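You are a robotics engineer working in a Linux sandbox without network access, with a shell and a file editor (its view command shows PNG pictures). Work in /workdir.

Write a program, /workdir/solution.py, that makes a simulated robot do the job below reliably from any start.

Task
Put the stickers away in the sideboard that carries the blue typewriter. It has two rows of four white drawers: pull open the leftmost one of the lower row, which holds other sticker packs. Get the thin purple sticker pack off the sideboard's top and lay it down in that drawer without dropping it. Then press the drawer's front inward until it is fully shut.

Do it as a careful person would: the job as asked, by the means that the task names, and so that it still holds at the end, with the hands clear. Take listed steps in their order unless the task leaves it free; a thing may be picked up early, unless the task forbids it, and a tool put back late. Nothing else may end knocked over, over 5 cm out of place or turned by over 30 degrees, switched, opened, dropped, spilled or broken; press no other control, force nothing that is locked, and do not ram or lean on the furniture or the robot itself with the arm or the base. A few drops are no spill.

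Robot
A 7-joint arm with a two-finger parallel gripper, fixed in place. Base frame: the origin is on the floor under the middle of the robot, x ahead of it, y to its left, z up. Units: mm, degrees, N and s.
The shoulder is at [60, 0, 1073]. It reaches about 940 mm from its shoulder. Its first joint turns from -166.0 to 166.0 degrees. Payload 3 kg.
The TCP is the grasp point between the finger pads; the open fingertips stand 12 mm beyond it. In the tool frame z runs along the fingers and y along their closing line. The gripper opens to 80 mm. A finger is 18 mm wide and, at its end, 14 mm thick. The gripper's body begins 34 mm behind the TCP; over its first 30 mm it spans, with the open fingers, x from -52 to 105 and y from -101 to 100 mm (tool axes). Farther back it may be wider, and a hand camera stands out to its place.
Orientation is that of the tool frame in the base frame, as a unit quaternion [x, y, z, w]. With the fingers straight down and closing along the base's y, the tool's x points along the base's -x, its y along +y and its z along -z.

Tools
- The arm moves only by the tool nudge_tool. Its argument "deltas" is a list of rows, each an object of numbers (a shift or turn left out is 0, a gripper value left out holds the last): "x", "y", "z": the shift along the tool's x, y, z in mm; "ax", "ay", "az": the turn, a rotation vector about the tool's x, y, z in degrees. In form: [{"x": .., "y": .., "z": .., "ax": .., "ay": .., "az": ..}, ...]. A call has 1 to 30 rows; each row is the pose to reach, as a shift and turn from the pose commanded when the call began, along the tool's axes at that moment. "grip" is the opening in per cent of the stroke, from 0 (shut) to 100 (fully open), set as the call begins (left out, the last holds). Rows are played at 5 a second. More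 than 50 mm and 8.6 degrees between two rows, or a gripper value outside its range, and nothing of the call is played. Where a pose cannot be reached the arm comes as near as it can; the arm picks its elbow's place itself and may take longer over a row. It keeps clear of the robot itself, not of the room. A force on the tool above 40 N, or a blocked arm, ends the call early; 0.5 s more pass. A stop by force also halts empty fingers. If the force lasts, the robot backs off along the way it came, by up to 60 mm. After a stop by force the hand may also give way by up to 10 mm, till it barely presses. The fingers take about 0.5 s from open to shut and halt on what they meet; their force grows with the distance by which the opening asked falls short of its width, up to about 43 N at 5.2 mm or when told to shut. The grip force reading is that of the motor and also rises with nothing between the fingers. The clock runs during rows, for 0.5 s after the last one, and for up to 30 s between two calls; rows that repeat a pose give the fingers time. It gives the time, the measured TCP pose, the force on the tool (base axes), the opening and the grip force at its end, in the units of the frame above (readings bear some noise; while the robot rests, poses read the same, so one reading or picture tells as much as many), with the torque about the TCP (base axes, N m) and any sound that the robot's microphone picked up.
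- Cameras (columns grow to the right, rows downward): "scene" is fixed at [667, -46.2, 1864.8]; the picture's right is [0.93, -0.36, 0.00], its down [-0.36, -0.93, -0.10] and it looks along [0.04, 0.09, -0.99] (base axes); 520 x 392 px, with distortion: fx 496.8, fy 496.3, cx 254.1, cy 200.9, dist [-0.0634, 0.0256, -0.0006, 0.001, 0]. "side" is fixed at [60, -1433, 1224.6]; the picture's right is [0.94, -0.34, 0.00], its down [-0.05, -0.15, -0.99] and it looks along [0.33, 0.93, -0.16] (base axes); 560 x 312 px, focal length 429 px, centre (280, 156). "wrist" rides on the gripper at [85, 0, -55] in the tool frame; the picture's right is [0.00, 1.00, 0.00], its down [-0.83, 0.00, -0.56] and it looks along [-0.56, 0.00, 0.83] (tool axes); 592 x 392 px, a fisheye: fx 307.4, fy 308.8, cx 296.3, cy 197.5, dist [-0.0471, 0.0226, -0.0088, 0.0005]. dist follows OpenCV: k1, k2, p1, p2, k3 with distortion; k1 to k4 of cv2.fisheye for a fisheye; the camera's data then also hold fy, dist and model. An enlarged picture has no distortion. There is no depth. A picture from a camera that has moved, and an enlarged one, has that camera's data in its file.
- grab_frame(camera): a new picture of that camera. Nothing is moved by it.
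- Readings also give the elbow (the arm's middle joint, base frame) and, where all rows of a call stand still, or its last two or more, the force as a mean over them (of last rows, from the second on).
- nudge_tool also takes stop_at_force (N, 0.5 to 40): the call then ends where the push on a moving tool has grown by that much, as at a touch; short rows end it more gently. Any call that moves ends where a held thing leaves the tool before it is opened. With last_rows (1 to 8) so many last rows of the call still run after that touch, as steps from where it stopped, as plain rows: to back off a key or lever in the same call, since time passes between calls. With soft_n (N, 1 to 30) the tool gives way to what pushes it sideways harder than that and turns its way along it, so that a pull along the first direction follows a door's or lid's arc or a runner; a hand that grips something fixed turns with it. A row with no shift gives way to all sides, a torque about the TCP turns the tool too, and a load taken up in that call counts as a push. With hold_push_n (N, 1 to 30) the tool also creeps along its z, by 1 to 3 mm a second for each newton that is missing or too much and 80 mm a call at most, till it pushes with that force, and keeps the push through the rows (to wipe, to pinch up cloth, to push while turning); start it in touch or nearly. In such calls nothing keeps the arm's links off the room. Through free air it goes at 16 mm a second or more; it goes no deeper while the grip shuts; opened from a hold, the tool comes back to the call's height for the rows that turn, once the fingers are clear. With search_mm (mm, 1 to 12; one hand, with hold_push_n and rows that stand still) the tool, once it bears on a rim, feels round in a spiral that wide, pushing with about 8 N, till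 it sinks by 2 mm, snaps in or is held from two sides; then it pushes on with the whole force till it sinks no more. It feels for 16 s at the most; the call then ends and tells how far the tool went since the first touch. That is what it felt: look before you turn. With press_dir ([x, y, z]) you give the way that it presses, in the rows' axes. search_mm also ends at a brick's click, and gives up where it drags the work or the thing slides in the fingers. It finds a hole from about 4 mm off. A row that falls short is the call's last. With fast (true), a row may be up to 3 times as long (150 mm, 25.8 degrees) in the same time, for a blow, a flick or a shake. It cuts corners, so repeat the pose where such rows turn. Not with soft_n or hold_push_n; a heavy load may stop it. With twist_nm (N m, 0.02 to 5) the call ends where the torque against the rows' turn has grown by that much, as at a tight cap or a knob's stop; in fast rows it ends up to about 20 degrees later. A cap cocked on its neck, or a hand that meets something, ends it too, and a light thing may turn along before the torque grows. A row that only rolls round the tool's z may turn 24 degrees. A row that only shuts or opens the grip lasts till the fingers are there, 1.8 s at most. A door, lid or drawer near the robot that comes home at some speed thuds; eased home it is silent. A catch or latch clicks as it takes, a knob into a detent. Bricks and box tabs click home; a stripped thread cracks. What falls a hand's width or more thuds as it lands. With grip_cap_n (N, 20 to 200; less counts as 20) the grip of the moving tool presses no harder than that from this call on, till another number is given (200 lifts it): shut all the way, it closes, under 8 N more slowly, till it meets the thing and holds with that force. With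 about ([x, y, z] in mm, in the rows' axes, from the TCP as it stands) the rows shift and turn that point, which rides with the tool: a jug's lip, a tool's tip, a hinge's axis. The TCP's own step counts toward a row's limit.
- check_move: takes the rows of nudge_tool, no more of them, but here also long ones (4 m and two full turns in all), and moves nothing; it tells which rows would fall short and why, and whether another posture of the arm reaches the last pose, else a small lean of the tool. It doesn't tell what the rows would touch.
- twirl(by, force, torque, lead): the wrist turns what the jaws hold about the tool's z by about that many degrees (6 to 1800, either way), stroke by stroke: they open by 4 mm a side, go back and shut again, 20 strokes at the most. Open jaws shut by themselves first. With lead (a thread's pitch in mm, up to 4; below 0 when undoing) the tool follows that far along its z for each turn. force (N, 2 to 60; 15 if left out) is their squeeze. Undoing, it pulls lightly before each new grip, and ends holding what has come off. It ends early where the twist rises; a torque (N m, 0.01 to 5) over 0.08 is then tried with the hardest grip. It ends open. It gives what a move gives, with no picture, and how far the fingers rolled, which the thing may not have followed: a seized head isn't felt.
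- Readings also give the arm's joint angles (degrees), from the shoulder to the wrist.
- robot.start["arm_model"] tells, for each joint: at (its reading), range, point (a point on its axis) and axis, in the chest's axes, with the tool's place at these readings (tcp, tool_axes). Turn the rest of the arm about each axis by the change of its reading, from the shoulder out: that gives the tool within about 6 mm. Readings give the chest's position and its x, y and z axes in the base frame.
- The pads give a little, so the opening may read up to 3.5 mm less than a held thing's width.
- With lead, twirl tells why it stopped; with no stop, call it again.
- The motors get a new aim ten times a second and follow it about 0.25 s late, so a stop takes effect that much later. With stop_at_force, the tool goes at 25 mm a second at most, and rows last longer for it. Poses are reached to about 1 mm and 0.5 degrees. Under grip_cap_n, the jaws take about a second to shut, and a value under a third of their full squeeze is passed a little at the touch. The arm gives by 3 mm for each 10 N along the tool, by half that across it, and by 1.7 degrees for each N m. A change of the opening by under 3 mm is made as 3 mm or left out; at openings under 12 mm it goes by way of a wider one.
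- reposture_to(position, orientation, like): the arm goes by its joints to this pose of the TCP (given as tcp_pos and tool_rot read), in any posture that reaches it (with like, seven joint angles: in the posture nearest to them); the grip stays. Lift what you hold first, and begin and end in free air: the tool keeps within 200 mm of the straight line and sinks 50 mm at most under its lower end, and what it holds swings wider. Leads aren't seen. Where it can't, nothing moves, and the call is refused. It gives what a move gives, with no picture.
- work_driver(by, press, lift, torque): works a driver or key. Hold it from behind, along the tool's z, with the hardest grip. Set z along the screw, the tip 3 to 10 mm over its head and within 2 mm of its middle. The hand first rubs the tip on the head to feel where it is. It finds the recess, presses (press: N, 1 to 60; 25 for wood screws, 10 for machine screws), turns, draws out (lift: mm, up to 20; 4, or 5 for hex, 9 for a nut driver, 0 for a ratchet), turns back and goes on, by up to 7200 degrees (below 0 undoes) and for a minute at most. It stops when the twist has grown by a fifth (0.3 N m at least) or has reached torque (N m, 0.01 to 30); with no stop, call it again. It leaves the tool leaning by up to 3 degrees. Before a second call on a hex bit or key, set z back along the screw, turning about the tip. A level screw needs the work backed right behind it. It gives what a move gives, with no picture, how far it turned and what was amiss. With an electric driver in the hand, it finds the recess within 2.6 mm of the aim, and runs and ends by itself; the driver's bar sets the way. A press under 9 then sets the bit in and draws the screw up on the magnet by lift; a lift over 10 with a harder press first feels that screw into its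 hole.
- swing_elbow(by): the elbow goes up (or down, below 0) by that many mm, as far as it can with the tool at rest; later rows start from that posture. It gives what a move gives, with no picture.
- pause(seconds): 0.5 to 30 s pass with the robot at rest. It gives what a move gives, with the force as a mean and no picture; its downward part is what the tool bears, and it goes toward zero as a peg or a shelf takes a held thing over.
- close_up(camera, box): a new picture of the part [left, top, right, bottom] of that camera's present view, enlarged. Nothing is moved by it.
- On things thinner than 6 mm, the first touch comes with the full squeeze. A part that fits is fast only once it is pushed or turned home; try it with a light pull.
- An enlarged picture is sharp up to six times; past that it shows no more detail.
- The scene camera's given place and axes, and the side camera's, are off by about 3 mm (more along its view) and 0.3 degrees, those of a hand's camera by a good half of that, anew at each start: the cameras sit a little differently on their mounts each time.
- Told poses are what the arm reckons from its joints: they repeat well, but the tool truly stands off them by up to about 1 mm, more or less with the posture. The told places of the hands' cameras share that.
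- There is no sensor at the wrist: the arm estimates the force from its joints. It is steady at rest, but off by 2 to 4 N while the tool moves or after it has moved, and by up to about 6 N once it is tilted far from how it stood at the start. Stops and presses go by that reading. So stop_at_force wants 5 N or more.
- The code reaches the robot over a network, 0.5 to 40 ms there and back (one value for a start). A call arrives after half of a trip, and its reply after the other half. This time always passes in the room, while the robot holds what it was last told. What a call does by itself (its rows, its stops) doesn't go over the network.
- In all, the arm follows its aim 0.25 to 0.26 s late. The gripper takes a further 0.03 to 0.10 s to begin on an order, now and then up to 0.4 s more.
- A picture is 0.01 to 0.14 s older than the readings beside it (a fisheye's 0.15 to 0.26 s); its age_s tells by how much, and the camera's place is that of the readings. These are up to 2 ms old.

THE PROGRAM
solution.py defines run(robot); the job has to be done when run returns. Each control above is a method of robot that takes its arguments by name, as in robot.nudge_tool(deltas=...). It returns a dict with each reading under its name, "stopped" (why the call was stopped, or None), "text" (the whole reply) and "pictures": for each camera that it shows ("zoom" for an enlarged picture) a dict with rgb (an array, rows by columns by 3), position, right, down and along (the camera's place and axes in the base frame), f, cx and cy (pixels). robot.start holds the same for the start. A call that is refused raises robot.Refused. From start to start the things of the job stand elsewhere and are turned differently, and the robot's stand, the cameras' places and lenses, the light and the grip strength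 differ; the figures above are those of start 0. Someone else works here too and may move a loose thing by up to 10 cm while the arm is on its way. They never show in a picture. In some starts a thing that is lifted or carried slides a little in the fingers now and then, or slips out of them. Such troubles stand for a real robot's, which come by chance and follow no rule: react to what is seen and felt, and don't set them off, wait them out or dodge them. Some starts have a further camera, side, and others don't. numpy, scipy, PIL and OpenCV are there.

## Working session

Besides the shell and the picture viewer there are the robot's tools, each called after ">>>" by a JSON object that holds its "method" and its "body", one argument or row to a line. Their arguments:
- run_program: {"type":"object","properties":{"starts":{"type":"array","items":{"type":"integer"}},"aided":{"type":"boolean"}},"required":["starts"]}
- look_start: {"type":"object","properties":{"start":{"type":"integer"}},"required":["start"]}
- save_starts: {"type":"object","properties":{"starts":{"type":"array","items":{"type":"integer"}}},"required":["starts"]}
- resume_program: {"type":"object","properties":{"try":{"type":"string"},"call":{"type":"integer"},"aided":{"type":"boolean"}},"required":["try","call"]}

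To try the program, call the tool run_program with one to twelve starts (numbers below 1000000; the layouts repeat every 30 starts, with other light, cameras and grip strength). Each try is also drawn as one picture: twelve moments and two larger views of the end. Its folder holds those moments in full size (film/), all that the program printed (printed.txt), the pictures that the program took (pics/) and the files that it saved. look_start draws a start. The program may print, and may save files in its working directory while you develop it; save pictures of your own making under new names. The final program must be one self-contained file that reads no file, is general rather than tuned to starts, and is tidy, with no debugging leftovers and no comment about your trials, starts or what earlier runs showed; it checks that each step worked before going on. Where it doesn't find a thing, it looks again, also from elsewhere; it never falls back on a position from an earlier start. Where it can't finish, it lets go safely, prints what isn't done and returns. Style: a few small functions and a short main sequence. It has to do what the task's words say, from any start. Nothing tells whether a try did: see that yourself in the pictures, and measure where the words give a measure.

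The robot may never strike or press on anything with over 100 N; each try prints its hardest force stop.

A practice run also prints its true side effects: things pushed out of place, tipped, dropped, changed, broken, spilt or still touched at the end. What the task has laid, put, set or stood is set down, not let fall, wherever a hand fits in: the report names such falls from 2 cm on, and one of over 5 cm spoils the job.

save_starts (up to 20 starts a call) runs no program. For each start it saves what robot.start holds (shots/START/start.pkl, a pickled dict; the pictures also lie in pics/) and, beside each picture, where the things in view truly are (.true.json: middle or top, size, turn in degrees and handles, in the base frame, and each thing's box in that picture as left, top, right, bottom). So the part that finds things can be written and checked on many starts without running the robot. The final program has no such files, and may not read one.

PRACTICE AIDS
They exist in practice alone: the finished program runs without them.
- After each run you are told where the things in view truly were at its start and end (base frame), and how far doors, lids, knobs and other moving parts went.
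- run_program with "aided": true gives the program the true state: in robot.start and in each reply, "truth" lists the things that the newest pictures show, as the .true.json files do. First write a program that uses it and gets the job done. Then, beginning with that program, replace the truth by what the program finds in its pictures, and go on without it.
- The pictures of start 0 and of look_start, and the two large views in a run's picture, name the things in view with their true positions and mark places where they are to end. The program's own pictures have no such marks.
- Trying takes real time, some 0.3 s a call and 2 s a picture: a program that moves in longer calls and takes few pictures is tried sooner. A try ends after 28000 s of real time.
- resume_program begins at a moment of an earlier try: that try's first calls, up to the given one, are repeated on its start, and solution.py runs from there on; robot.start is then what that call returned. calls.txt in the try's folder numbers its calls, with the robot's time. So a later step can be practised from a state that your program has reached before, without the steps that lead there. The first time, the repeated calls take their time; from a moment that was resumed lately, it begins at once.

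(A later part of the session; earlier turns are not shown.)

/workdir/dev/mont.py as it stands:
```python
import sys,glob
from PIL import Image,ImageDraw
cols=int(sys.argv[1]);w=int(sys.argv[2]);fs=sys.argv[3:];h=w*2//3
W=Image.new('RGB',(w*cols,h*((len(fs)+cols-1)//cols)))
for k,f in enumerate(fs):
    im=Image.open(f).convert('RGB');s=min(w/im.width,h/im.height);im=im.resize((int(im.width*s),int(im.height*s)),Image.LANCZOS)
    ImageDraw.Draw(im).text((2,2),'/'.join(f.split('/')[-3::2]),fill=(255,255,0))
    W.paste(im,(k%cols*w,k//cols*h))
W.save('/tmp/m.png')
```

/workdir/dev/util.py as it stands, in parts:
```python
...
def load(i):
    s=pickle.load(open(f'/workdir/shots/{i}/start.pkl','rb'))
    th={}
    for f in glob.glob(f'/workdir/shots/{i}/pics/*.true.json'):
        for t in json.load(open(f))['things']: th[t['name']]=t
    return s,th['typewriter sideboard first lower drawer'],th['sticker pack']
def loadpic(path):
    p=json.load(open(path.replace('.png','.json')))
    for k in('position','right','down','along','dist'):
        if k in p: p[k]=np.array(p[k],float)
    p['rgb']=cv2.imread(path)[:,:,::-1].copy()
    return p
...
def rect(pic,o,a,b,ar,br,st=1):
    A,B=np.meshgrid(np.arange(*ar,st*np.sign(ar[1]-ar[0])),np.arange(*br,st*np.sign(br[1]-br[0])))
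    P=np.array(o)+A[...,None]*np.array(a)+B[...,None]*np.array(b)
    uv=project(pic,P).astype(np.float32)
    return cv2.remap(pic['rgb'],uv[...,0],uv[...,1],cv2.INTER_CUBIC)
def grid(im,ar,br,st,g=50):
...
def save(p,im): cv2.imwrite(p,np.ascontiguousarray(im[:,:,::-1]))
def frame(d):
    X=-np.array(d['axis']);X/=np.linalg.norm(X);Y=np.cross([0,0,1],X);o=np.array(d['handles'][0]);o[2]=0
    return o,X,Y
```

View /tmp/m1.png

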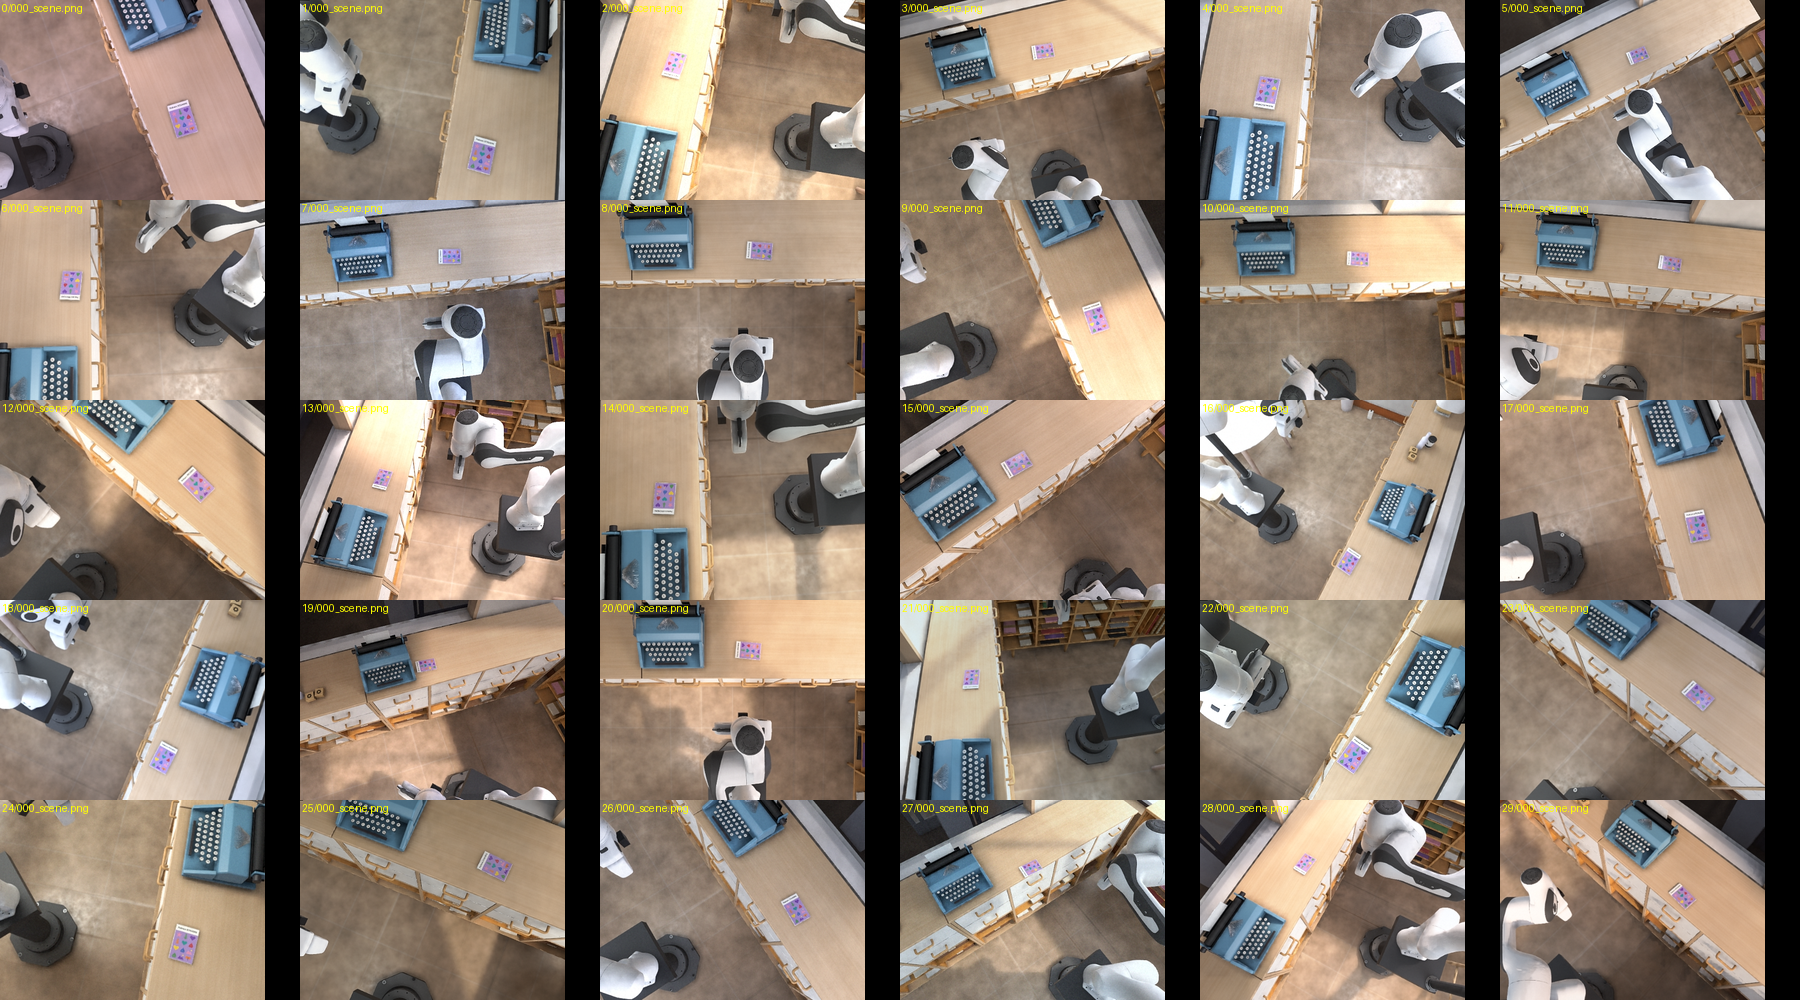

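View /tmp/m2.png

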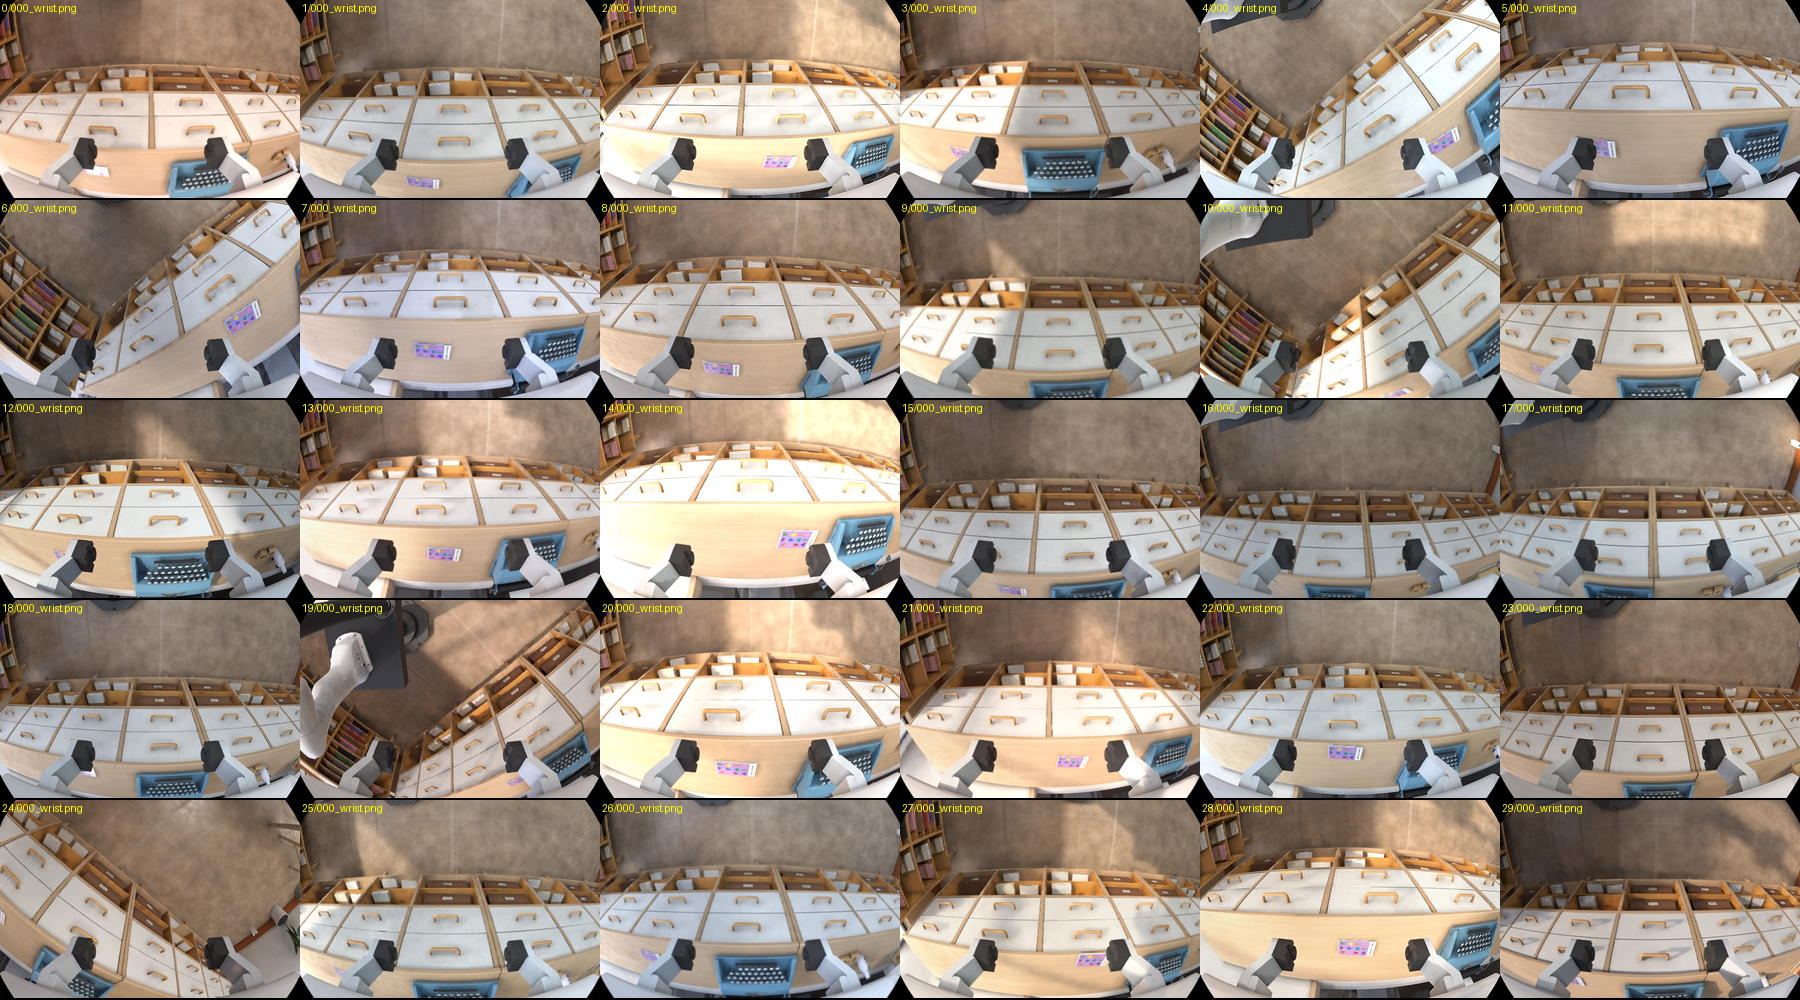

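```bash
cd /workdir/dev; cat > t1.py <<'E'
from util import *
acc=0;cnt=0
ar,br=(800,-1400),(1000,500)
for i in range(30):
    s,d,p=load(i);o,X,Y=frame(d)
    pic=s['pictures']['wrist']
    im=rect(pic,o+34*X,Y,[0,0,1],ar,br,1.25).astype(float)
    m=(im.sum(2)>5)[...,None]
    acc=acc+im*m;cnt=cnt+m
im=(acc/np.maximum(cnt,1)).astype(np.uint8)
s,d,p=load(1);o,X,Y=frame(d)
out=[grid(im,ar,br,1.25)]
for n in('002','005'):
    pic=loadpic(f'/workdir/runs/005_start1/pics/{n}_wrist.png')
    out.append(grid(rect(pic,o+34*X,Y,[0,0,1],ar,br,1.25),ar,br,1.25))
save('/tmp/a.png',np.vstack(out))
print(s.keys()); print({k:v for k,v in s['pictures']['wrist'].items() if k!='rgb'})
E
python t1.py
```

```text
dict_keys(['stopped', 'text', 'clock', 'tcp_pos', 'tool_rot', 'wrist_force', 'wrist_torque', 'width', 'finger_force', 'joint angles', 'elbow', 'chest position', 'chest axes', 'pictures', 'arm_model'])
{'position': array([ 326.8,  -49.9, 1196.6]), 'right': array([-4.e-04,  1.e+00, -4.e-04]), 'down': array([8.264e-01, 5.000e-04, 5.630e-01]), 'along': array([ 5.630e-01, -1.000e-04, -8.265e-01]), 'f': 307.4, 'cx': 296.3, 'cy': 197.5, 'fy': 308.8, 'dist': array([-0.0471,  0.0226, -0.0088,  0.0005]), 'model': 'fisheye', 'age_s': 0.234}
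```

View /tmp/a.png

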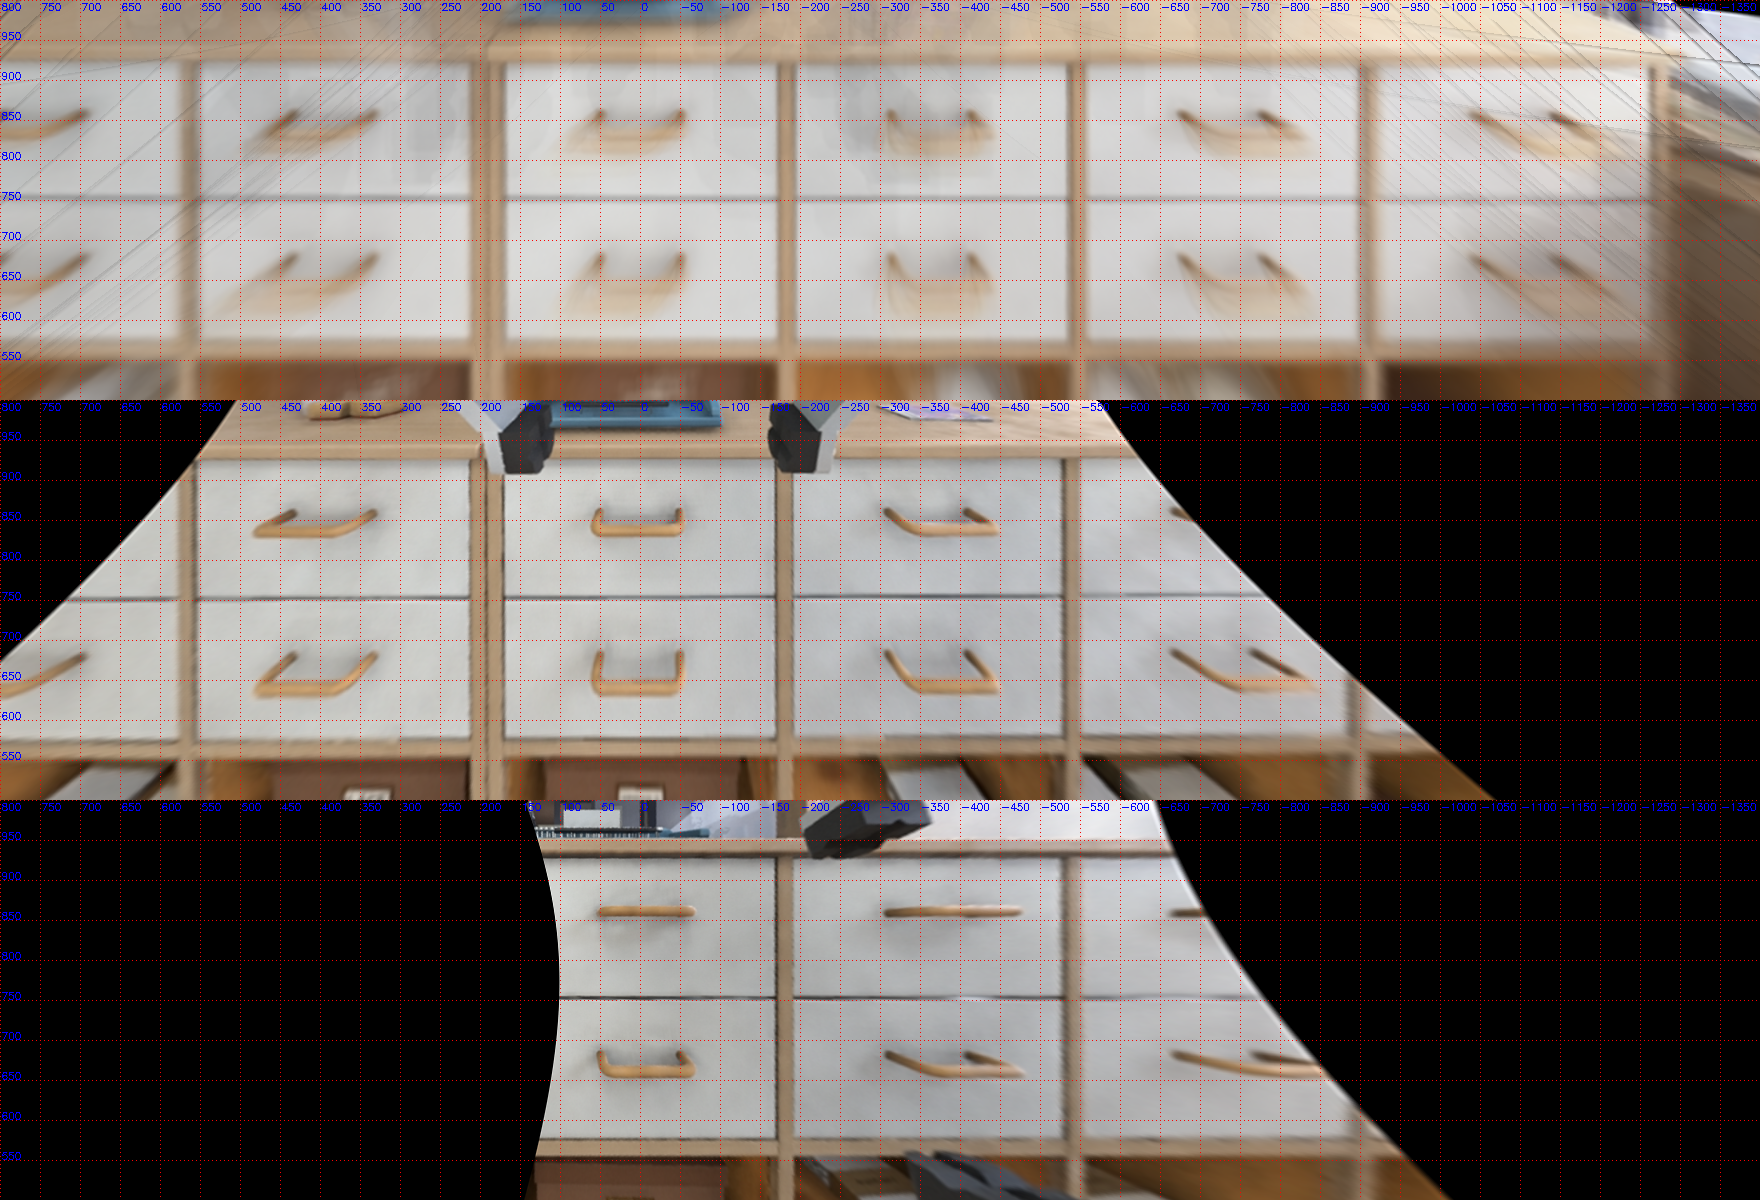

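```bash
cd /workdir/dev; cat > see.py <<'E'
import cv2
import numpy as np
from scipy.spatial.transform import Rotation

FRONT_X, EDGE_X, TOP_Z = 34, 20, 950
HANDLE_Z, UPPER_HANDLE_Z = 682, 860
COLUMNS_Y = (744, 382, 0, -362, -724, -1086)
PACK_SIZE, HEADER = (80, 120), 20

def turn(axis, degrees):
    return Rotation.from_euler(axis, degrees, degrees=True).as_matrix()

def sample(picture, image, points):
    offset = np.asarray(points, float) - picture["position"]
    x, y, z = (offset @ picture[axis] for axis in ("right", "down", "along"))
    radius = np.hypot(x, y) + 1e-9
    angle = np.arctan2(radius, z)
    k = picture.get("dist", np.zeros(5))
    if picture.get("model") == "fisheye":
        r, terms = angle, k[:4]
    else:
        r, terms = np.tan(np.minimum(angle, 1.05)), k[[0, 1, 4]]
    scale = r * np.polyval([*terms[::-1], 1], r * r) / radius
    u = np.where(angle < 1.05, picture["cx"] + picture["f"] * x * scale, -9)
    v = picture["cy"] + picture.get("fy", picture["f"]) * y * scale
    return cv2.remap(image, u.astype("f"), v.astype("f"), cv2.INTER_LINEAR, borderValue=(np.nan,) * 3)

def log_colour(picture):
    return np.log(cv2.GaussianBlur(picture["rgb"].astype("f"), (0, 0), 0.8) + 12)

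def plan_view(picture, corner, size, z, step):
    x, y = np.meshgrid(*(np.arange(c, c + s, step) for c, s in zip(corner, size)))
    return sample(picture, log_colour(picture), np.dstack([x, y, np.full(x.shape, z)])).transpose(2, 0, 1)

def largest_patch(mask, gap):
    mask = cv2.morphologyEx(mask.astype("u1"), cv2.MORPH_CLOSE, np.ones((gap, gap)))
    mask = cv2.morphologyEx(mask, cv2.MORPH_OPEN, np.ones((3, 3)))
    outlines = cv2.findContours(mask, cv2.RETR_EXTERNAL, cv2.CHAIN_APPROX_NONE)[0]
    return max(outlines, key=cv2.contourArea, default=np.zeros((1, 1, 2), "i"))

def find_typewriter(picture):
    red, green, blue = plan_view(picture, (0, -1400), (1600, 2800), TOP_Z + 50, 5)
    patch = largest_patch((blue - red > 0.25) & (green - red > 0.15), 5)
    if cv2.contourArea(patch) * 25 > 8000:
        return np.array(cv2.minAreaRect(patch)[0]) * 5 + (0, -1400)

def rail_marks(reach):
    return [mark for y in range(-700, 701, 35) for mark in (
        [(EDGE_X, y, 930 + reach), (EDGE_X, y, 930 - reach)],
        [(FRONT_X, y, 577 - min(reach, 12)), (FRONT_X, y, 577 + reach)])]

def handle_marks(y, z):
    bar = [[(0, y + d, z), (10 * s, y + d, z + 10 * s)] for d in range(-35, 36, 14) for s in (-1, 1)]
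    legs = [[(x, y + d, z), (x, y + d + 14 * s, z)] for x in (14, 24) for d in (-51, 51) for s in (-1, 1)]
    return bar + legs

def column_marks():
    marks = []
    for y in COLUMNS_Y:
        marks += [[(FRONT_X, y + 181 * s, z), (FRONT_X, y + 161 * s, z)] for z in range(600, 920, 30) for s in (-1, 1)]
        marks += handle_marks(y, HANDLE_Z) + handle_marks(y, UPPER_HANDLE_Z)
    return marks

def best_place(picture, marks, places):
    """places: rows x,y,yaw"""
    colour = log_colour(picture)
    marks = np.reshape(marks, (-1, 3))
    points = marks @ turn("z", places[:, 2:]).transpose(0, 2, 1) + (places * (1, 1, 0))[:, None]
    warmth = sample(picture, colour[..., 0] - colour[..., 2], points)
    score = np.nansum(np.tanh((warmth[:, ::2] - warmth[:, 1::2]) / 0.3), axis=1)
    return places[score.argmax()], score.max(), score

def around(place, xs, ys, yaws):
    steps = np.stack(np.meshgrid(xs, ys, yaws), -1).reshape(-1, 3).astype(float)
    shifts = np.einsum("nij,nj->ni", turn("z", place[2] + steps[:, 2:]), steps * (1, 1, 0))
    return place + shifts + steps * (0, 0, 1)

def fit_sideboard(picture, typewriter):
    place = best_place(picture, rail_marks(25), around(np.r_[typewriter, 0], range(-400, -60, 8), [0], range(-80, 81, 2)))[0]
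    place = best_place(picture, rail_marks(10), around(place, range(-20, 21, 4), [0], np.arange(-3, 3.1, .5)))[0]
    marks = rail_marks(10) + column_marks()
    place, sc, all_ = best_place(picture, marks, around(place, [-6, 0, 6], range(-190, 1200, 4), [0]))
    prof = all_.reshape(-1, 3).max(1); k = prof.argmax(); prof[max(0, k - 25):k + 25] = 0
    for step in (4, 2, 1, 0.5):
        span = np.arange(-2, 3) * step
        place, score, _ = best_place(picture, marks, around(place, span, span, span / 8))
    return place, score, sc - prof.max()
E
cat > t2.py <<'E'
from util import *
import see,time,os
np.set_printoptions(precision=1,suppress=True,linewidth=160)
def err(place,d):
    o,X,Y=frame(d);e=np.r_[place[:2],0]-o
    return np.array([e@X,e@Y,place[2]-np.degrees(np.arctan2(X[1],X[0]))])
for i in sorted(map(int,os.listdir('/workdir/shots'))):
    s,d,p=load(i);o,X,Y=frame(d)
    tw=see.find_typewriter(s['pictures']['scene']);tw2=see.find_typewriter(s['pictures']['wrist'])
    f=lambda t:None if t is None else np.array([(np.r_[t,0]-o)@X,(np.r_[t,0]-o)@Y])
    t=time.time();pl,sc,mg=see.fit_sideboard(s['pictures']['wrist'],tw)
    print(i,f(tw),f(tw2),err(pl,d),round(sc),round(mg),round(time.time()-t,2))
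s,d,p=load(1);tw=see.find_typewriter(s['pictures']['scene'])
for n in('002','005','007'):
    pl,sc,mg=see.fit_sideboard(loadpic(f'/workdir/runs/005_start1/pics/{n}_wrist.png'),tw);print(n,err(pl,d),sc,mg)
E
python t2.py
```

```text
0 [199.5 -25.5] [187.2  47.9] [-4.2 -3.5  0.3] 281 50 0.18
1 [217.  37.] [ 84.3 105.3] [-1.7 -1.5  0.2] 272 55 0.15
2 [194.5  29.5] [227.1 158.4] [-1.5  2.5 -0.1] 263 72 0.12
3 [209.5  42. ] [237.   44.5] [-4.   2.5  0. ] 305 46 0.11
4 [197.3  29. ] [289.2 -68.2] [-1.7 -2.1 -0.2] 208 31 0.12
5 [204.5  39.5] [213.4 166.6] [-3.  -3.5 -0.1] 215 48 0.12
6 [197.7 -16.9] None [-3.8  3.4  0.1] 208 48 0.11
7 [212.   44.5] [152.4  97.1] [-1.1 -2.4  0.1] 248 33 0.11
8 [201.6  47.3] [143.5 141.8] [-1.9 -2.7 -0.2] 269 52 0.13
9 [207.  -8.] [69.5 37. ] [-3.5 -1.5 -0.1] 272 42 0.13
10 [209.   47.4] [251.5 -41.7] [ 4.   1.1 -0.2] 222 51 0.1
11 [199.5  49.5] [82.5 43.2] [-0.  -2.5 -0.1] 294 42 0.14
12 [189.5  27. ] [239.5  74.5] [-1.   1.5  0.1] 305 58 0.14
13 [177.  32.] [246.2 -53.6] [-3.5 -4.5  0.1] 283 67 0.12
14 [197.  12.] [191.8  81.9] [-3.  -2.5  0. ] 183 47 0.19
15 [207.   39.5] [50.9 55.3] [-0.5 -0.   0. ] 269 47 0.13
16 [202.   49.5] [39.6 30. ] [-3.5 -2.5 -0.1] 271 12 0.12
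17 [209.5  19.5] [28.1 28. ] [-0.5  3.5 -0.1] 256 6 0.14
18 [204.5  44.5] [152.   44.5] [ 2.  -6.  -0.1] 291 45 0.14
19 [189.5  36.8] [178.4  84.6] [-3.5 -3.6  0.1] 252 63 0.12
20 [209.5  47. ] [261.8 -46.7] [-1.   1.5 -0.1] 261 55 0.12
21 [179.5   2. ] [171.6  86.6] [-1.5 -0.5 -0.1] 274 81 0.12
22 [204.5  49.5] [266.6 -44.4] [-4.  -3.5 -0.1] 295 68 0.11
23 [207.   34.5] [64.5 34.5] [-2.5 -4.  -0.1] 296 38 0.13
24 [207.9  56.9] [134.2 106.9] [ 0.4  0.2 -0.1] 241 22 0.13
25 [167.  27.] [54.5 39.5] [-3.   2.5  0.1] 281 35 0.11
26 [209.5  32. ] [217.4  52.1] [-1.5 -1.  -0.1] 285 41 0.11
27 [202.   34.5] [169.6 128.1] [-0.5 -1.  -0.1] 277 74 0.11
28 [202.   39.5] [205.2  74. ] [-0.5  1.  -0.1] 248 73 0.17
29 [197.   44.5] [52. 37.] [-2.  -2.  -0.1] 292 37 0.11
30 [209.5  -5.5] [132.  42.] [-1.9  3.4 -0.2] 278 50 0.12
31 [202.  22.] [236.3 -74.2] [-0.5 -2.  -0.2] 250 38 0.12
34 [206.1  35.7] None [ 3.2 -3.6 -0.2] 184 36 0.11
36 [183.1  27.2] [266.2  67.9] [-5.1 -0.4 -0.2] 231 53 0.11
40 [177.1  31.1] [239. 146.] [ 6.2  0.9 -0.2] 193 39 0.11
43 [207.  57.] [247.   64.5] [-1.5 -4.  -0.1] 283 52 0.11
44 [202.  37.] [217.1  -2.1] [ 1.  -2.  -0.2] 282 50 0.11
46 [209.5  49.5] [199.7  63.7] [ 3.1  1.8 -0.1] 291 55 0.11
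48 [152.   34.5] [189.9 -37.7] [-2.5 -3.5 -0.2] 281 59 0.11
49 [191.3  48.8] None [0.3 0.3 0. ] 208 45 0.12
002 [1.5 1.  0.2] 245.84833 45.537796
005 [1.2 0.1 0.2] 126.07341 11.043114
007 [ 7.4 -3.9  0.4] 40.286964 2.781536
```

```bash
cd /workdir/dev; cat > t3.py <<'E'
from util import *
import see
def inframe(pic,d):
    o,X,Y=frame(d);F=np.c_[X,Y,[0,0,1]];p=dict(pic);p['position']=(np.array(pic['position'])-o)@F
    for k in('right','down','along'):p[k]=np.array(pic[k])@F
    return p
def tiles(pic,c):
    v=see.plan_view(pic,(c[0]-90,c[1]-100),(180,200),955,1);r,g,b=np.nan_to_num(v)
    rgb=np.clip(np.exp(np.dstack([r,g,b]))-12,0,255)
    f=lambda a:np.repeat(np.clip(128+a*300,0,255)[...,None],3,2)
    return np.vstack([rgb,f(b-g),f(b-r),f(np.minimum(b-g,r-g))]).astype('u1')
if __name__=='__main__':
    out=[]
    for i,cam in((0,'scene'),(2,'scene'),(13,'scene'),(19,'scene'),(14,'wrist'),(7,'wrist'),(28,'wrist')):
        s,d,p=load(i);o,X,Y=frame(d);c=np.array(p['centre'])-o
        out.append(tiles(inframe(s['pictures'][cam],d),(c@X,c@Y)))
    s,d,p=load(1);o,X,Y=frame(d);c=np.array(p['centre'])-o
    for n,cc in(('021',(c@X,c@Y)),('033',(80,-550)),('042',(32,-550))):
        out.append(tiles(inframe(loadpic(f'/workdir/runs/005_start1/pics/{n}_wrist.png'),d),cc))
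    save('/tmp/a.png',np.hstack(out))
E
python t3.py; grep PACK ../runs/005_start1/printed.txt | head -30; python mont.py 3 592 ../runs/005_start1/pics/0{21,23,26,33,36,42}_wrist.png
```

```text
PACK [ 152. -475.  952.] -5.0 0
PACK [ 152. -475.  952.] -5.0 0
PACK [ 152. -475.  952.] -5.0 0
PACK [  80. -541.  952.] 0.0 0
PACK [  81. -541.  952.] 0.0 0
PACK [  32. -543.  952.] 0.0 0
PACK [  32. -543.  952.] 0.0 0
PACK [  32. -543.  952.] 0.0 0
PACK [  32. -543.  952.] 0.0 0
PACK [  32. -543.  953.] 0.0 0
PACK [  33. -543.  974.] 0.0 0
PACK [ -81. -543. 1010.] -1.0 0
PACK [-130.   56.  933.] 89.0 68
PACK [-75.  56. 627.] 90.0 68
PACK [-69.   2. 587.] -89.0 0
PACK [-70.  98. 587.] -91.0 0
PACK [-70. -98. 587.] -88.0 0
PACK [-75.  54. 625.] 90.0 59
PACK [-69.   2. 587.] -89.0 0
PACK [-70.  98. 587.] -91.0 0
PACK [-70. -98. 587.] -88.0 0
PACK [-75.  61. 593.] 90.0 2
PACK [-69.   2. 587.] -89.0 0
PACK [-70.  98. 587.] -91.0 0
PACK [-70. -98. 587.] -88.0 0
PACK [-75.  61. 592.] 90.0 0
PACK [-69.   2. 587.] -89.0 0
PACK [-70.  98. 587.] -91.0 0
PACK [-70. -98. 587.] -88.0 0
PACK [-75.  61. 592.] 90.0 0
```

View /tmp/a.png

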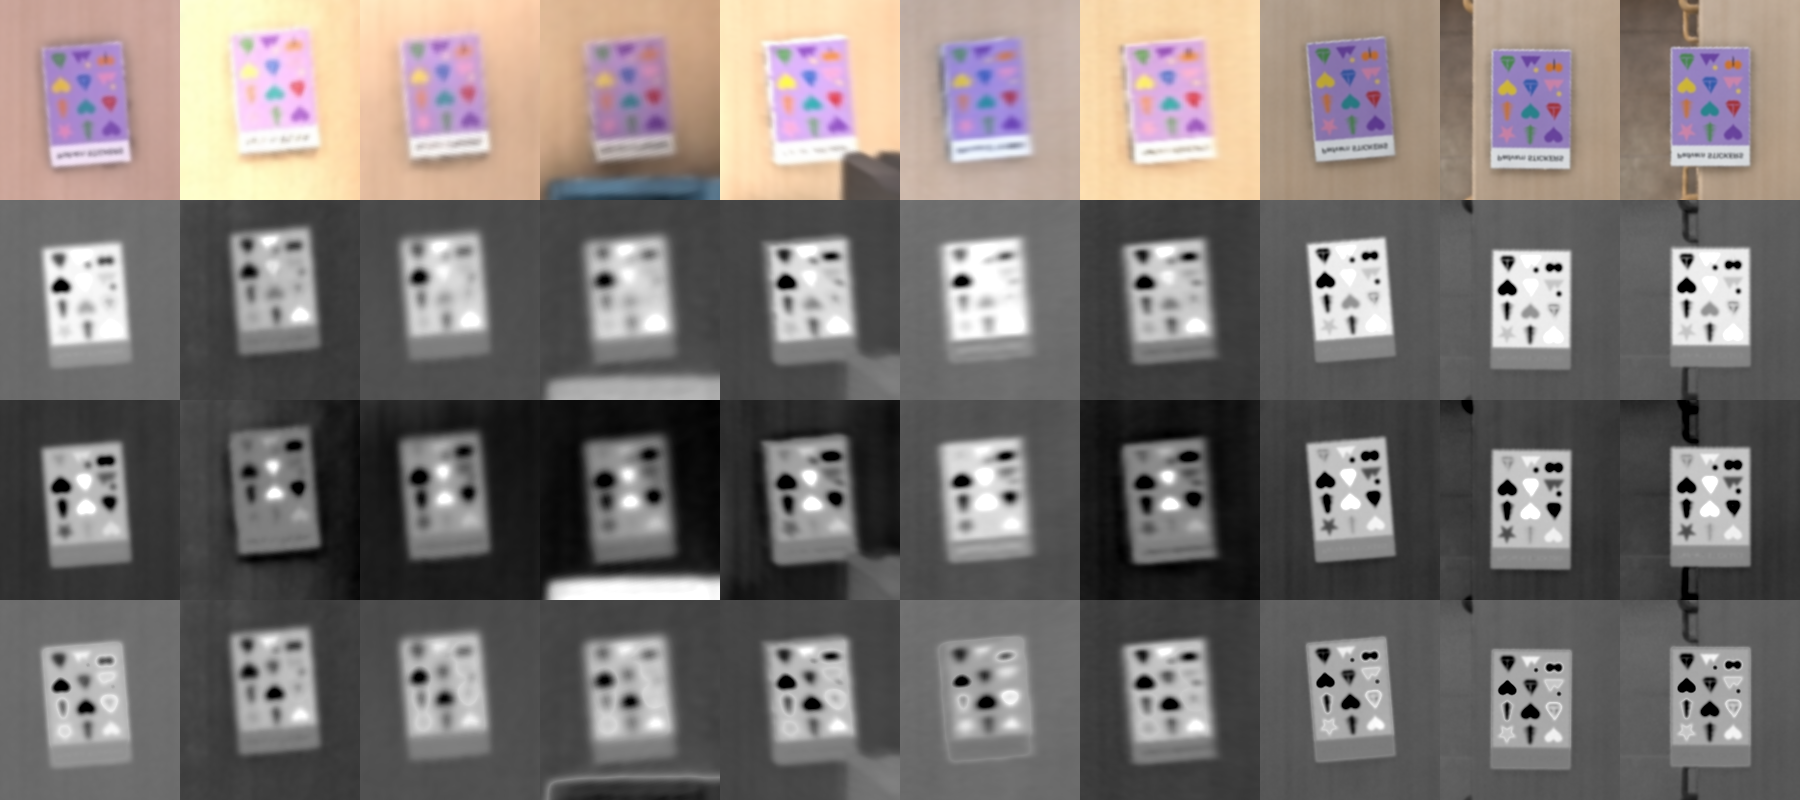

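View /tmp/m.png

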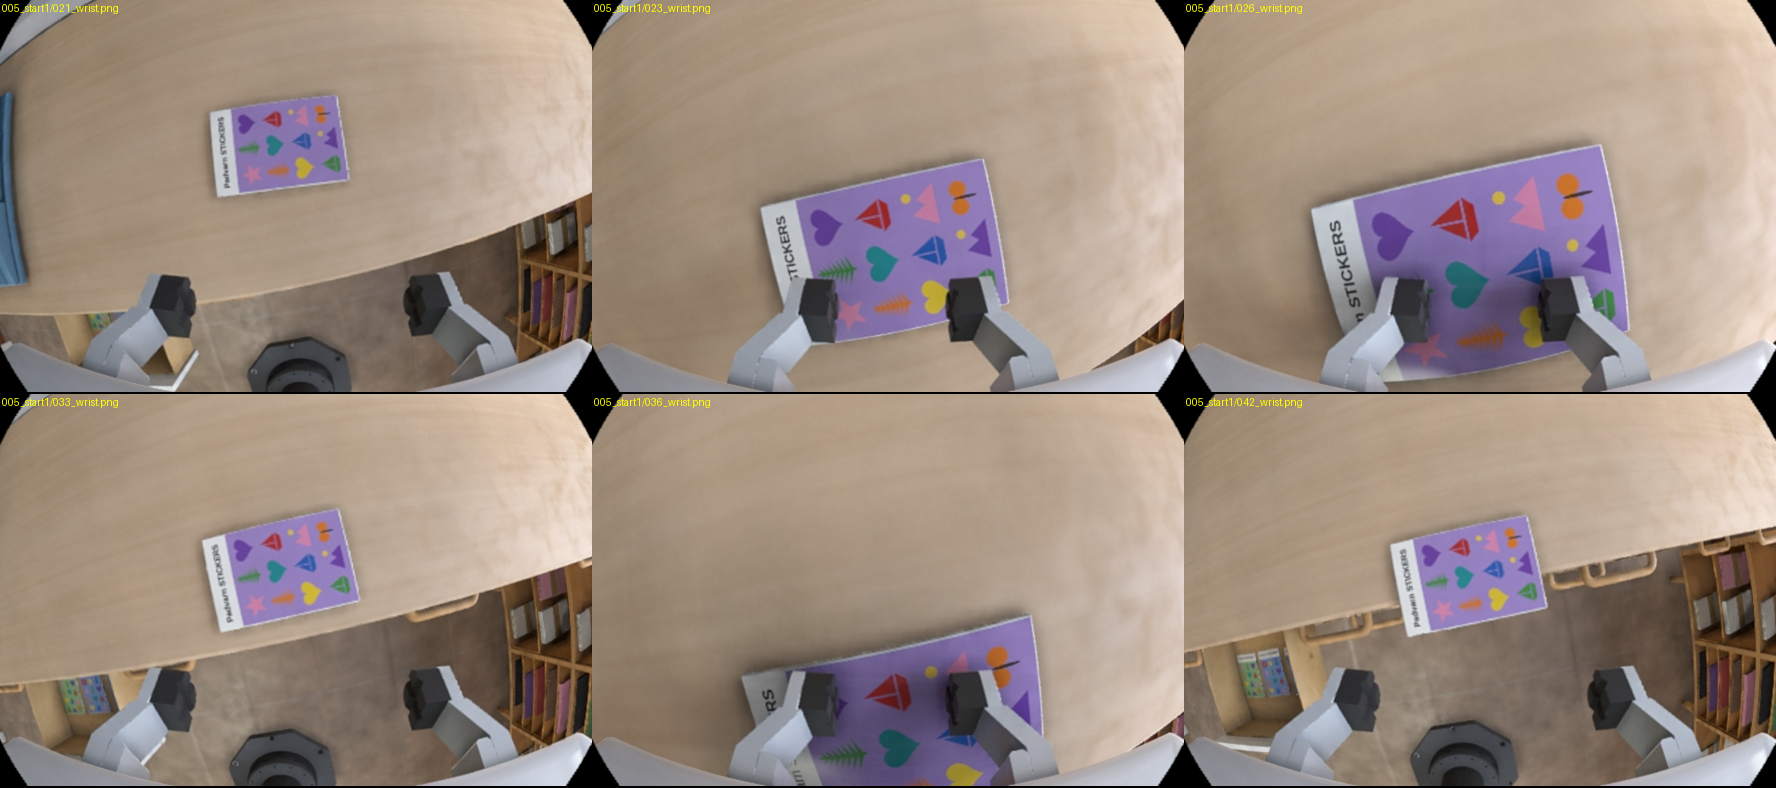

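```bash
cd /workdir/dev; python - <<'E'
import re
s=open('see.py').read()
s=s[:s.index('def best_place')]+'''
def best_place(picture, channels, marks, places):
    """places: rows x,y,yaw"""
    colour = log_colour(picture) @ np.float32(channels)
    marks = np.reshape(marks, (-1, 3))
    points = marks @ turn("z", places[:, 2:]).transpose(0, 2, 1) + (places * (1, 1, 0))[:, None]
    seen = sample(picture, colour, points)
    score = np.nansum(np.tanh(seen[:, ::2] - seen[:, 1::2]), axis=1) * 2 / len(marks)
    return places[score.argmax()], score.max()

def around(place, xs, ys, yaws):
    steps = np.stack(np.meshgrid(xs, ys, yaws), -1).reshape(-1, 3).astype(float)
    shifts = np.einsum("nij,nj->ni", turn("z", place[2] + steps[:, 2:]), steps * (1, 1, 0))
    return place + shifts + steps * (0, 0, 1)

def refine(picture, channels, marks, place, degrees_per_mm):
    for step in (3, 2, 1, 0.5):
        span = np.arange(-3, 4) * step
        place, score = best_place(picture, channels, marks, around(place, span, span, span * degrees_per_mm))
    return place, score

WOOD, PURPLE = (3, 0, -3), (0, -4, 4)

def fit_sideboard(picture, typewriter):
    place = best_place(picture, WOOD, rail_marks(25), around(np.r_[typewriter, 0], range(-400, -60, 8), [0], range(-80, 81, 2)))[0]
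    place = best_place(picture, WOOD, rail_marks(10), around(place, range(-20, 21, 4), [0], np.arange(-3, 3.1, .5)))[0]
    marks = rail_marks(10) + column_marks()
    place = best_place(picture, WOOD, marks, around(place, [-6, 0, 6], range(-100, 1200, 4), [0]))[0]
    return refine(picture, WOOD, marks, place, 0.1)

def pack_marks(z):
    marks = []
    for gap in (1.2, 2.5):
        marks += [[(s * (40 - gap), y, z), (s * (40 + gap), y, z)] for y in range(-55, 56, 10) for s in (-1, 1)]
        marks += [[(x, y - s * gap, z), (x, y + s * gap, z)] for x in range(-35, 36, 10) for y, s in ((-60, -1), (40, 1), (60, 1))]
    return marks

def fit_pack(picture, place, z):
    return refine(picture, PURPLE, pack_marks(z), place, 0.7)

def find_pack(picture, corner, size, z):
    red, green, blue = plan_view(picture, corner, size, z, 2)
    patch = largest_patch((blue - green > 0.08) & (red - green > 0), 7)
    centre, (width, length), angle = cv2.minAreaRect(patch)
    if width * length * 4 < 3000:
        return None, 0
    starts = [around(np.r_[np.multiply(centre, 2) + corner, angle + k], [0], [10], [0])[0] for k in (0, 90, 180, 270)]
    return max((fit_pack(picture, place, z) for place in starts), key=lambda fit: fit[1])
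'''
open('see.py','w').write(s)
E
cat > t4.py <<'E'
from util import *
from t3 import inframe
import see,time,os
np.set_printoptions(precision=1,suppress=True,linewidth=160)
for i in sorted(map(int,os.listdir('/workdir/shots'))):
    s,d,p=load(i);o,X,Y=frame(d);c=np.array(p['centre'])-o;c=np.array([c@X,c@Y,-5]);sh=np.array([60,0,0])-o;sh=np.array([sh@X,sh@Y])
    r=[]
    for cam in('scene','wrist'):
        t=time.time();pl,sc=see.find_pack(inframe(s['pictures'][cam],d),(-40,-1300),(500,1500),955)
        r+=[None if pl is None else (pl-c+180)%360-180,round(float(sc),2)]
    print(i,c[:2],sh,round(np.linalg.norm(c[:2]-sh)),*r,round(time.time()-t,2))
s,d,p=load(1)
for n,c in(('021',(152,-475,-5)),('023',(152,-475,-5)),('026',(152,-475,-5)),('033',(80,-541,0)),('036',(81,-541,0)),('042',(32,-543,0)),('045',(32,-543,0))):
    pic=inframe(loadpic(f'/workdir/runs/005_start1/pics/{n}_wrist.png'),d)
    pl,sc=see.find_pack(pic,(-40,-1300),(500,1500),955);p2,s2=see.fit_pack(pic,np.array(c)+[4,-4,3.],955);p3,s3=see.fit_pack(pic,np.array(c)+[30,-25,3.],955)
    print(n,None if pl is None else (pl-c+180)%360-180,round(float(sc),2),p2-c,s2,p3-c,s3)
for n in('060','086'):
    pic=inframe(loadpic(f'/workdir/runs/005_start1/pics/{n}_wrist.png'),d)
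    print(see.find_pack(pic,(-230,-160),(330,320),594))
E
python t4.py
```

```text
0 [ 152. -411.] [-648. -323.] 805 [ -56.3  129.3 -173.6] 0.05 None 0.0 0.01
1 [ 152. -475.] [-648. -323.] 814 [ 3.3  0.4 -0.4] 0.54 [-3.6  2.4  1.3] 0.32 0.08
2 [ 152. -397.] [-648. -273.] 810 [  4.4 -10.1   0.4] 0.46 [-3.  -0.7  0.3] 0.38 0.08
3 [ 152. -398.] [-648. -373.] 800 [7.6 1.2 0.2] 0.41 [ -31.9  -19.6 -135. ] 0.09 0.08
4 [ 152.  -221.3] [-665.4 -416.5] 840 [-5.  -0.7  0.6] 0.5 [-2.5 -3.2 -1.1] 0.29 0.08
5 [ 152. -468.] [-598. -373.] 756 [ 0.7 -1.8  0.4] 0.35 [ -6.4  -0.1 179. ] 0.17 0.08
6 [  96.2 -352.1] [-665.4 -415.1] 764 [-2.8  2.2 -0.4] 0.48 [-1.9  1.6  0. ] 0.47 0.07
7 [ 152. -423.] [-648. -373.] 802 [ 2.3 -2.4  0.4] 0.38 [-4.4 -1.2  0.2] 0.43 0.08
8 [ 152. -421.] [-698. -323.] 856 [2.6 1.5 0.4] 0.44 [-4.4 -4.  -0.5] 0.38 0.08
9 [ 152. -473.] [-598. -373.] 757 [0.8 3.6 0.2] 0.51 None 0.0 0.01
10 [ 152.  -458.9] [-715.6 -366.3] 873 [ 1.  -0.   0.5] 0.39 [-2.2 -1.  -3.8] 0.15 0.07
11 [ 152. -518.] [-648. -323.] 823 [-1.9  2.6  0.9] 0.38 [ -23.4  -26.9 -131.5] 0.08 0.08
12 [ 152. -384.] [-598. -323.] 752 [ 2.8 -1.4  0.2] 0.52 None 0.0 0.02
13 [ 152. -315.] [-648. -323.] 800 [-5.6 -4.9  0.4] 0.39 [-3.7 -2.2  0.1] 0.39 0.08
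14 [ 152. -228.] [-598. -323.] 756 [-3.8  0.5 -0. ] 0.53 [2.2 0.5 0.2] 0.46 0.07
15 [ 152. -273.] [-648. -323.] 802 [ 2.  -3.1  0.4] 0.45 [ 0.6 -1.7 -1.8] 0.24 0.07
16 [  72. -353.] [-698. -323.] 771 [-3.4 -1.1 -0.3] 0.42 None 0.0 0.01
17 [ 152. -394.] [-648. -323.] 803 [ 2.9 -3.2  0.6] 0.51 None 0.0 0.01
18 [  92. -353.] [-648. -323.] 741 [-3.5 -4.2  0.2] 0.45 None 0.0 0.01
19 [ 152.  -194.5] [-715.6 -366.3] 884 [-0.8 -1.7 -0.3] 0.37 [  0.6 -22.7 -93.8] 0.15 0.07
20 [ 152. -322.] [-648. -323.] 800 [5.1 3.5 0.1] 0.47 [ 1.   0.7 -0.2] 0.44 0.07
21 [ 152. -453.] [-648. -323.] 810 [-1.2 -6.6 -0. ] 0.38 [-3.5 -1.   0.3] 0.36 0.07
22 [  70. -353.] [-648. -323.] 719 [-2.4  0.5  0.2] 0.56 [-5.5 -2.4 -0.2] 0.44 0.08
23 [ 152. -466.] [-648. -373.] 805 [-6.2 -2.  -0.1] 0.46 None 0.0 0.02
24 [ 113.8 -352.8] [-665.4 -280.7] 783 [1.1 2.9 0.1] 0.56 None 0.0 0.01
25 [ 152. -464.] [-648. -323.] 812 [-1.4 -6.1  0.3] 0.54 [-7.9 -8.6 68.5] 0.05 0.08
26 [ 152. -448.] [-598. -273.] 770 [-1.   5.9 -0.2] 0.49 [-7.4 -0.5  3.2] 0.14 0.08
27 [  52. -353.] [-648. -323.] 701 [-4.3 -1.4  0.5] 0.33 [ 0.8  0.  -0.1] 0.34 0.08
28 [ 152. -442.] [-598. -373.] 753 [ 0.6 -0.7 -0.6] 0.38 [-1.5  0.3  0.1] 0.48 0.07
29 [  94. -353.] [-648. -273.] 746 [-3.6 -2.7  0.4] 0.43 [  -2.6   25.4 -108.2] 0.06 0.08
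30 [ 152. -411.] [-648. -323.] 805 [-1.9 -3.8  0.2] 0.53 None 0.0 0.01
31 [ 152. -475.] [-648. -323.] 814 [-5.4  3.5  0.2] 0.52 None 0.0 0.01
34 [ 152.  -219.9] [-665.4 -415.1] 840 [-0.4  4.   0.1] 0.52 [ 4.  -1.2  0.1] 0.38 0.07
36 [  96.2 -353.6] [-665.4 -416.5] 764 [-4.9  3.4 -0.2] 0.55 [-17.4   5.4  -2. ] 0.23 0.07
40 [ 152.  -458.9] [-715.6 -364.9] 873 [-0.4 -1.1 -0.2] 0.53 None 0.0 0.01
43 [ 152. -315.] [-648. -323.] 800 [-1.5  2.9 -0.2] 0.53 None 0.0 0.02
44 [ 152. -228.] [-598. -323.] 756 [2.3 4.1 0. ] 0.39 [ 2.7 -3.3  0.1] 0.37 0.08
46 [  72. -353.] [-698. -323.] 771 [1.9 1.8 0.5] 0.44 [   3.2    0.7 -178.5] 0.13 0.09
48 [  92. -353.] [-648. -323.] 741 [8.9 2.7 0.2] 0.56 [ 1.2 -4.9 -0.7] 0.37 0.08
49 [ 152. -193.] [-715.6 -364.9] 884 [0.5 3.6 0. ] 0.47 [1.6 0.7 0. ] 0.38 0.08
021 [ 0.6 -1.3  0.6] 0.7 [ 0.7 -1.2  0.5] 0.6978378 [ 19.5 -24.7  -0.8] 0.19085436
023 [ 0.4 -0.8 -0.1] 0.58 [ 0.3 -1.1 -0.1] 0.58500147 [ 20.1 -23.8  -0.5] 0.18386394
026 [-0.4 -0.3 -0.5] 0.55 [-0.1 -0.5 -0.1] 0.55087924 [ 19.1 -23.6  -1.5] 0.16086413
033 [ 1.  -0.5  0.7] 0.7 [ 0.9 -0.5  0.6] 0.7044247 [ 22.  -21.7   0.2] 0.20074862
036 [-0.  -0.5 -0.3] 0.35 [-0.4 -0.4 -0.5] 0.34602532 [ 23.9 -22.3   2.3] 0.14171822
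042 [ 0. -1.  0.] 0.7 [-0.  -1.1  0.2] 0.7003207 [ 20.9 -22.6  -0.8] 0.20112462
045 [ 5.5 -3.   0. ] 0.49 [ 6.  -2.6 -0.1] 0.4891027 [ 26.4 -23.9   0.2] 0.17642699
(None, 0)
(array([-72.9,  64. ,  89. ]), np.float32(0.62577236))
```

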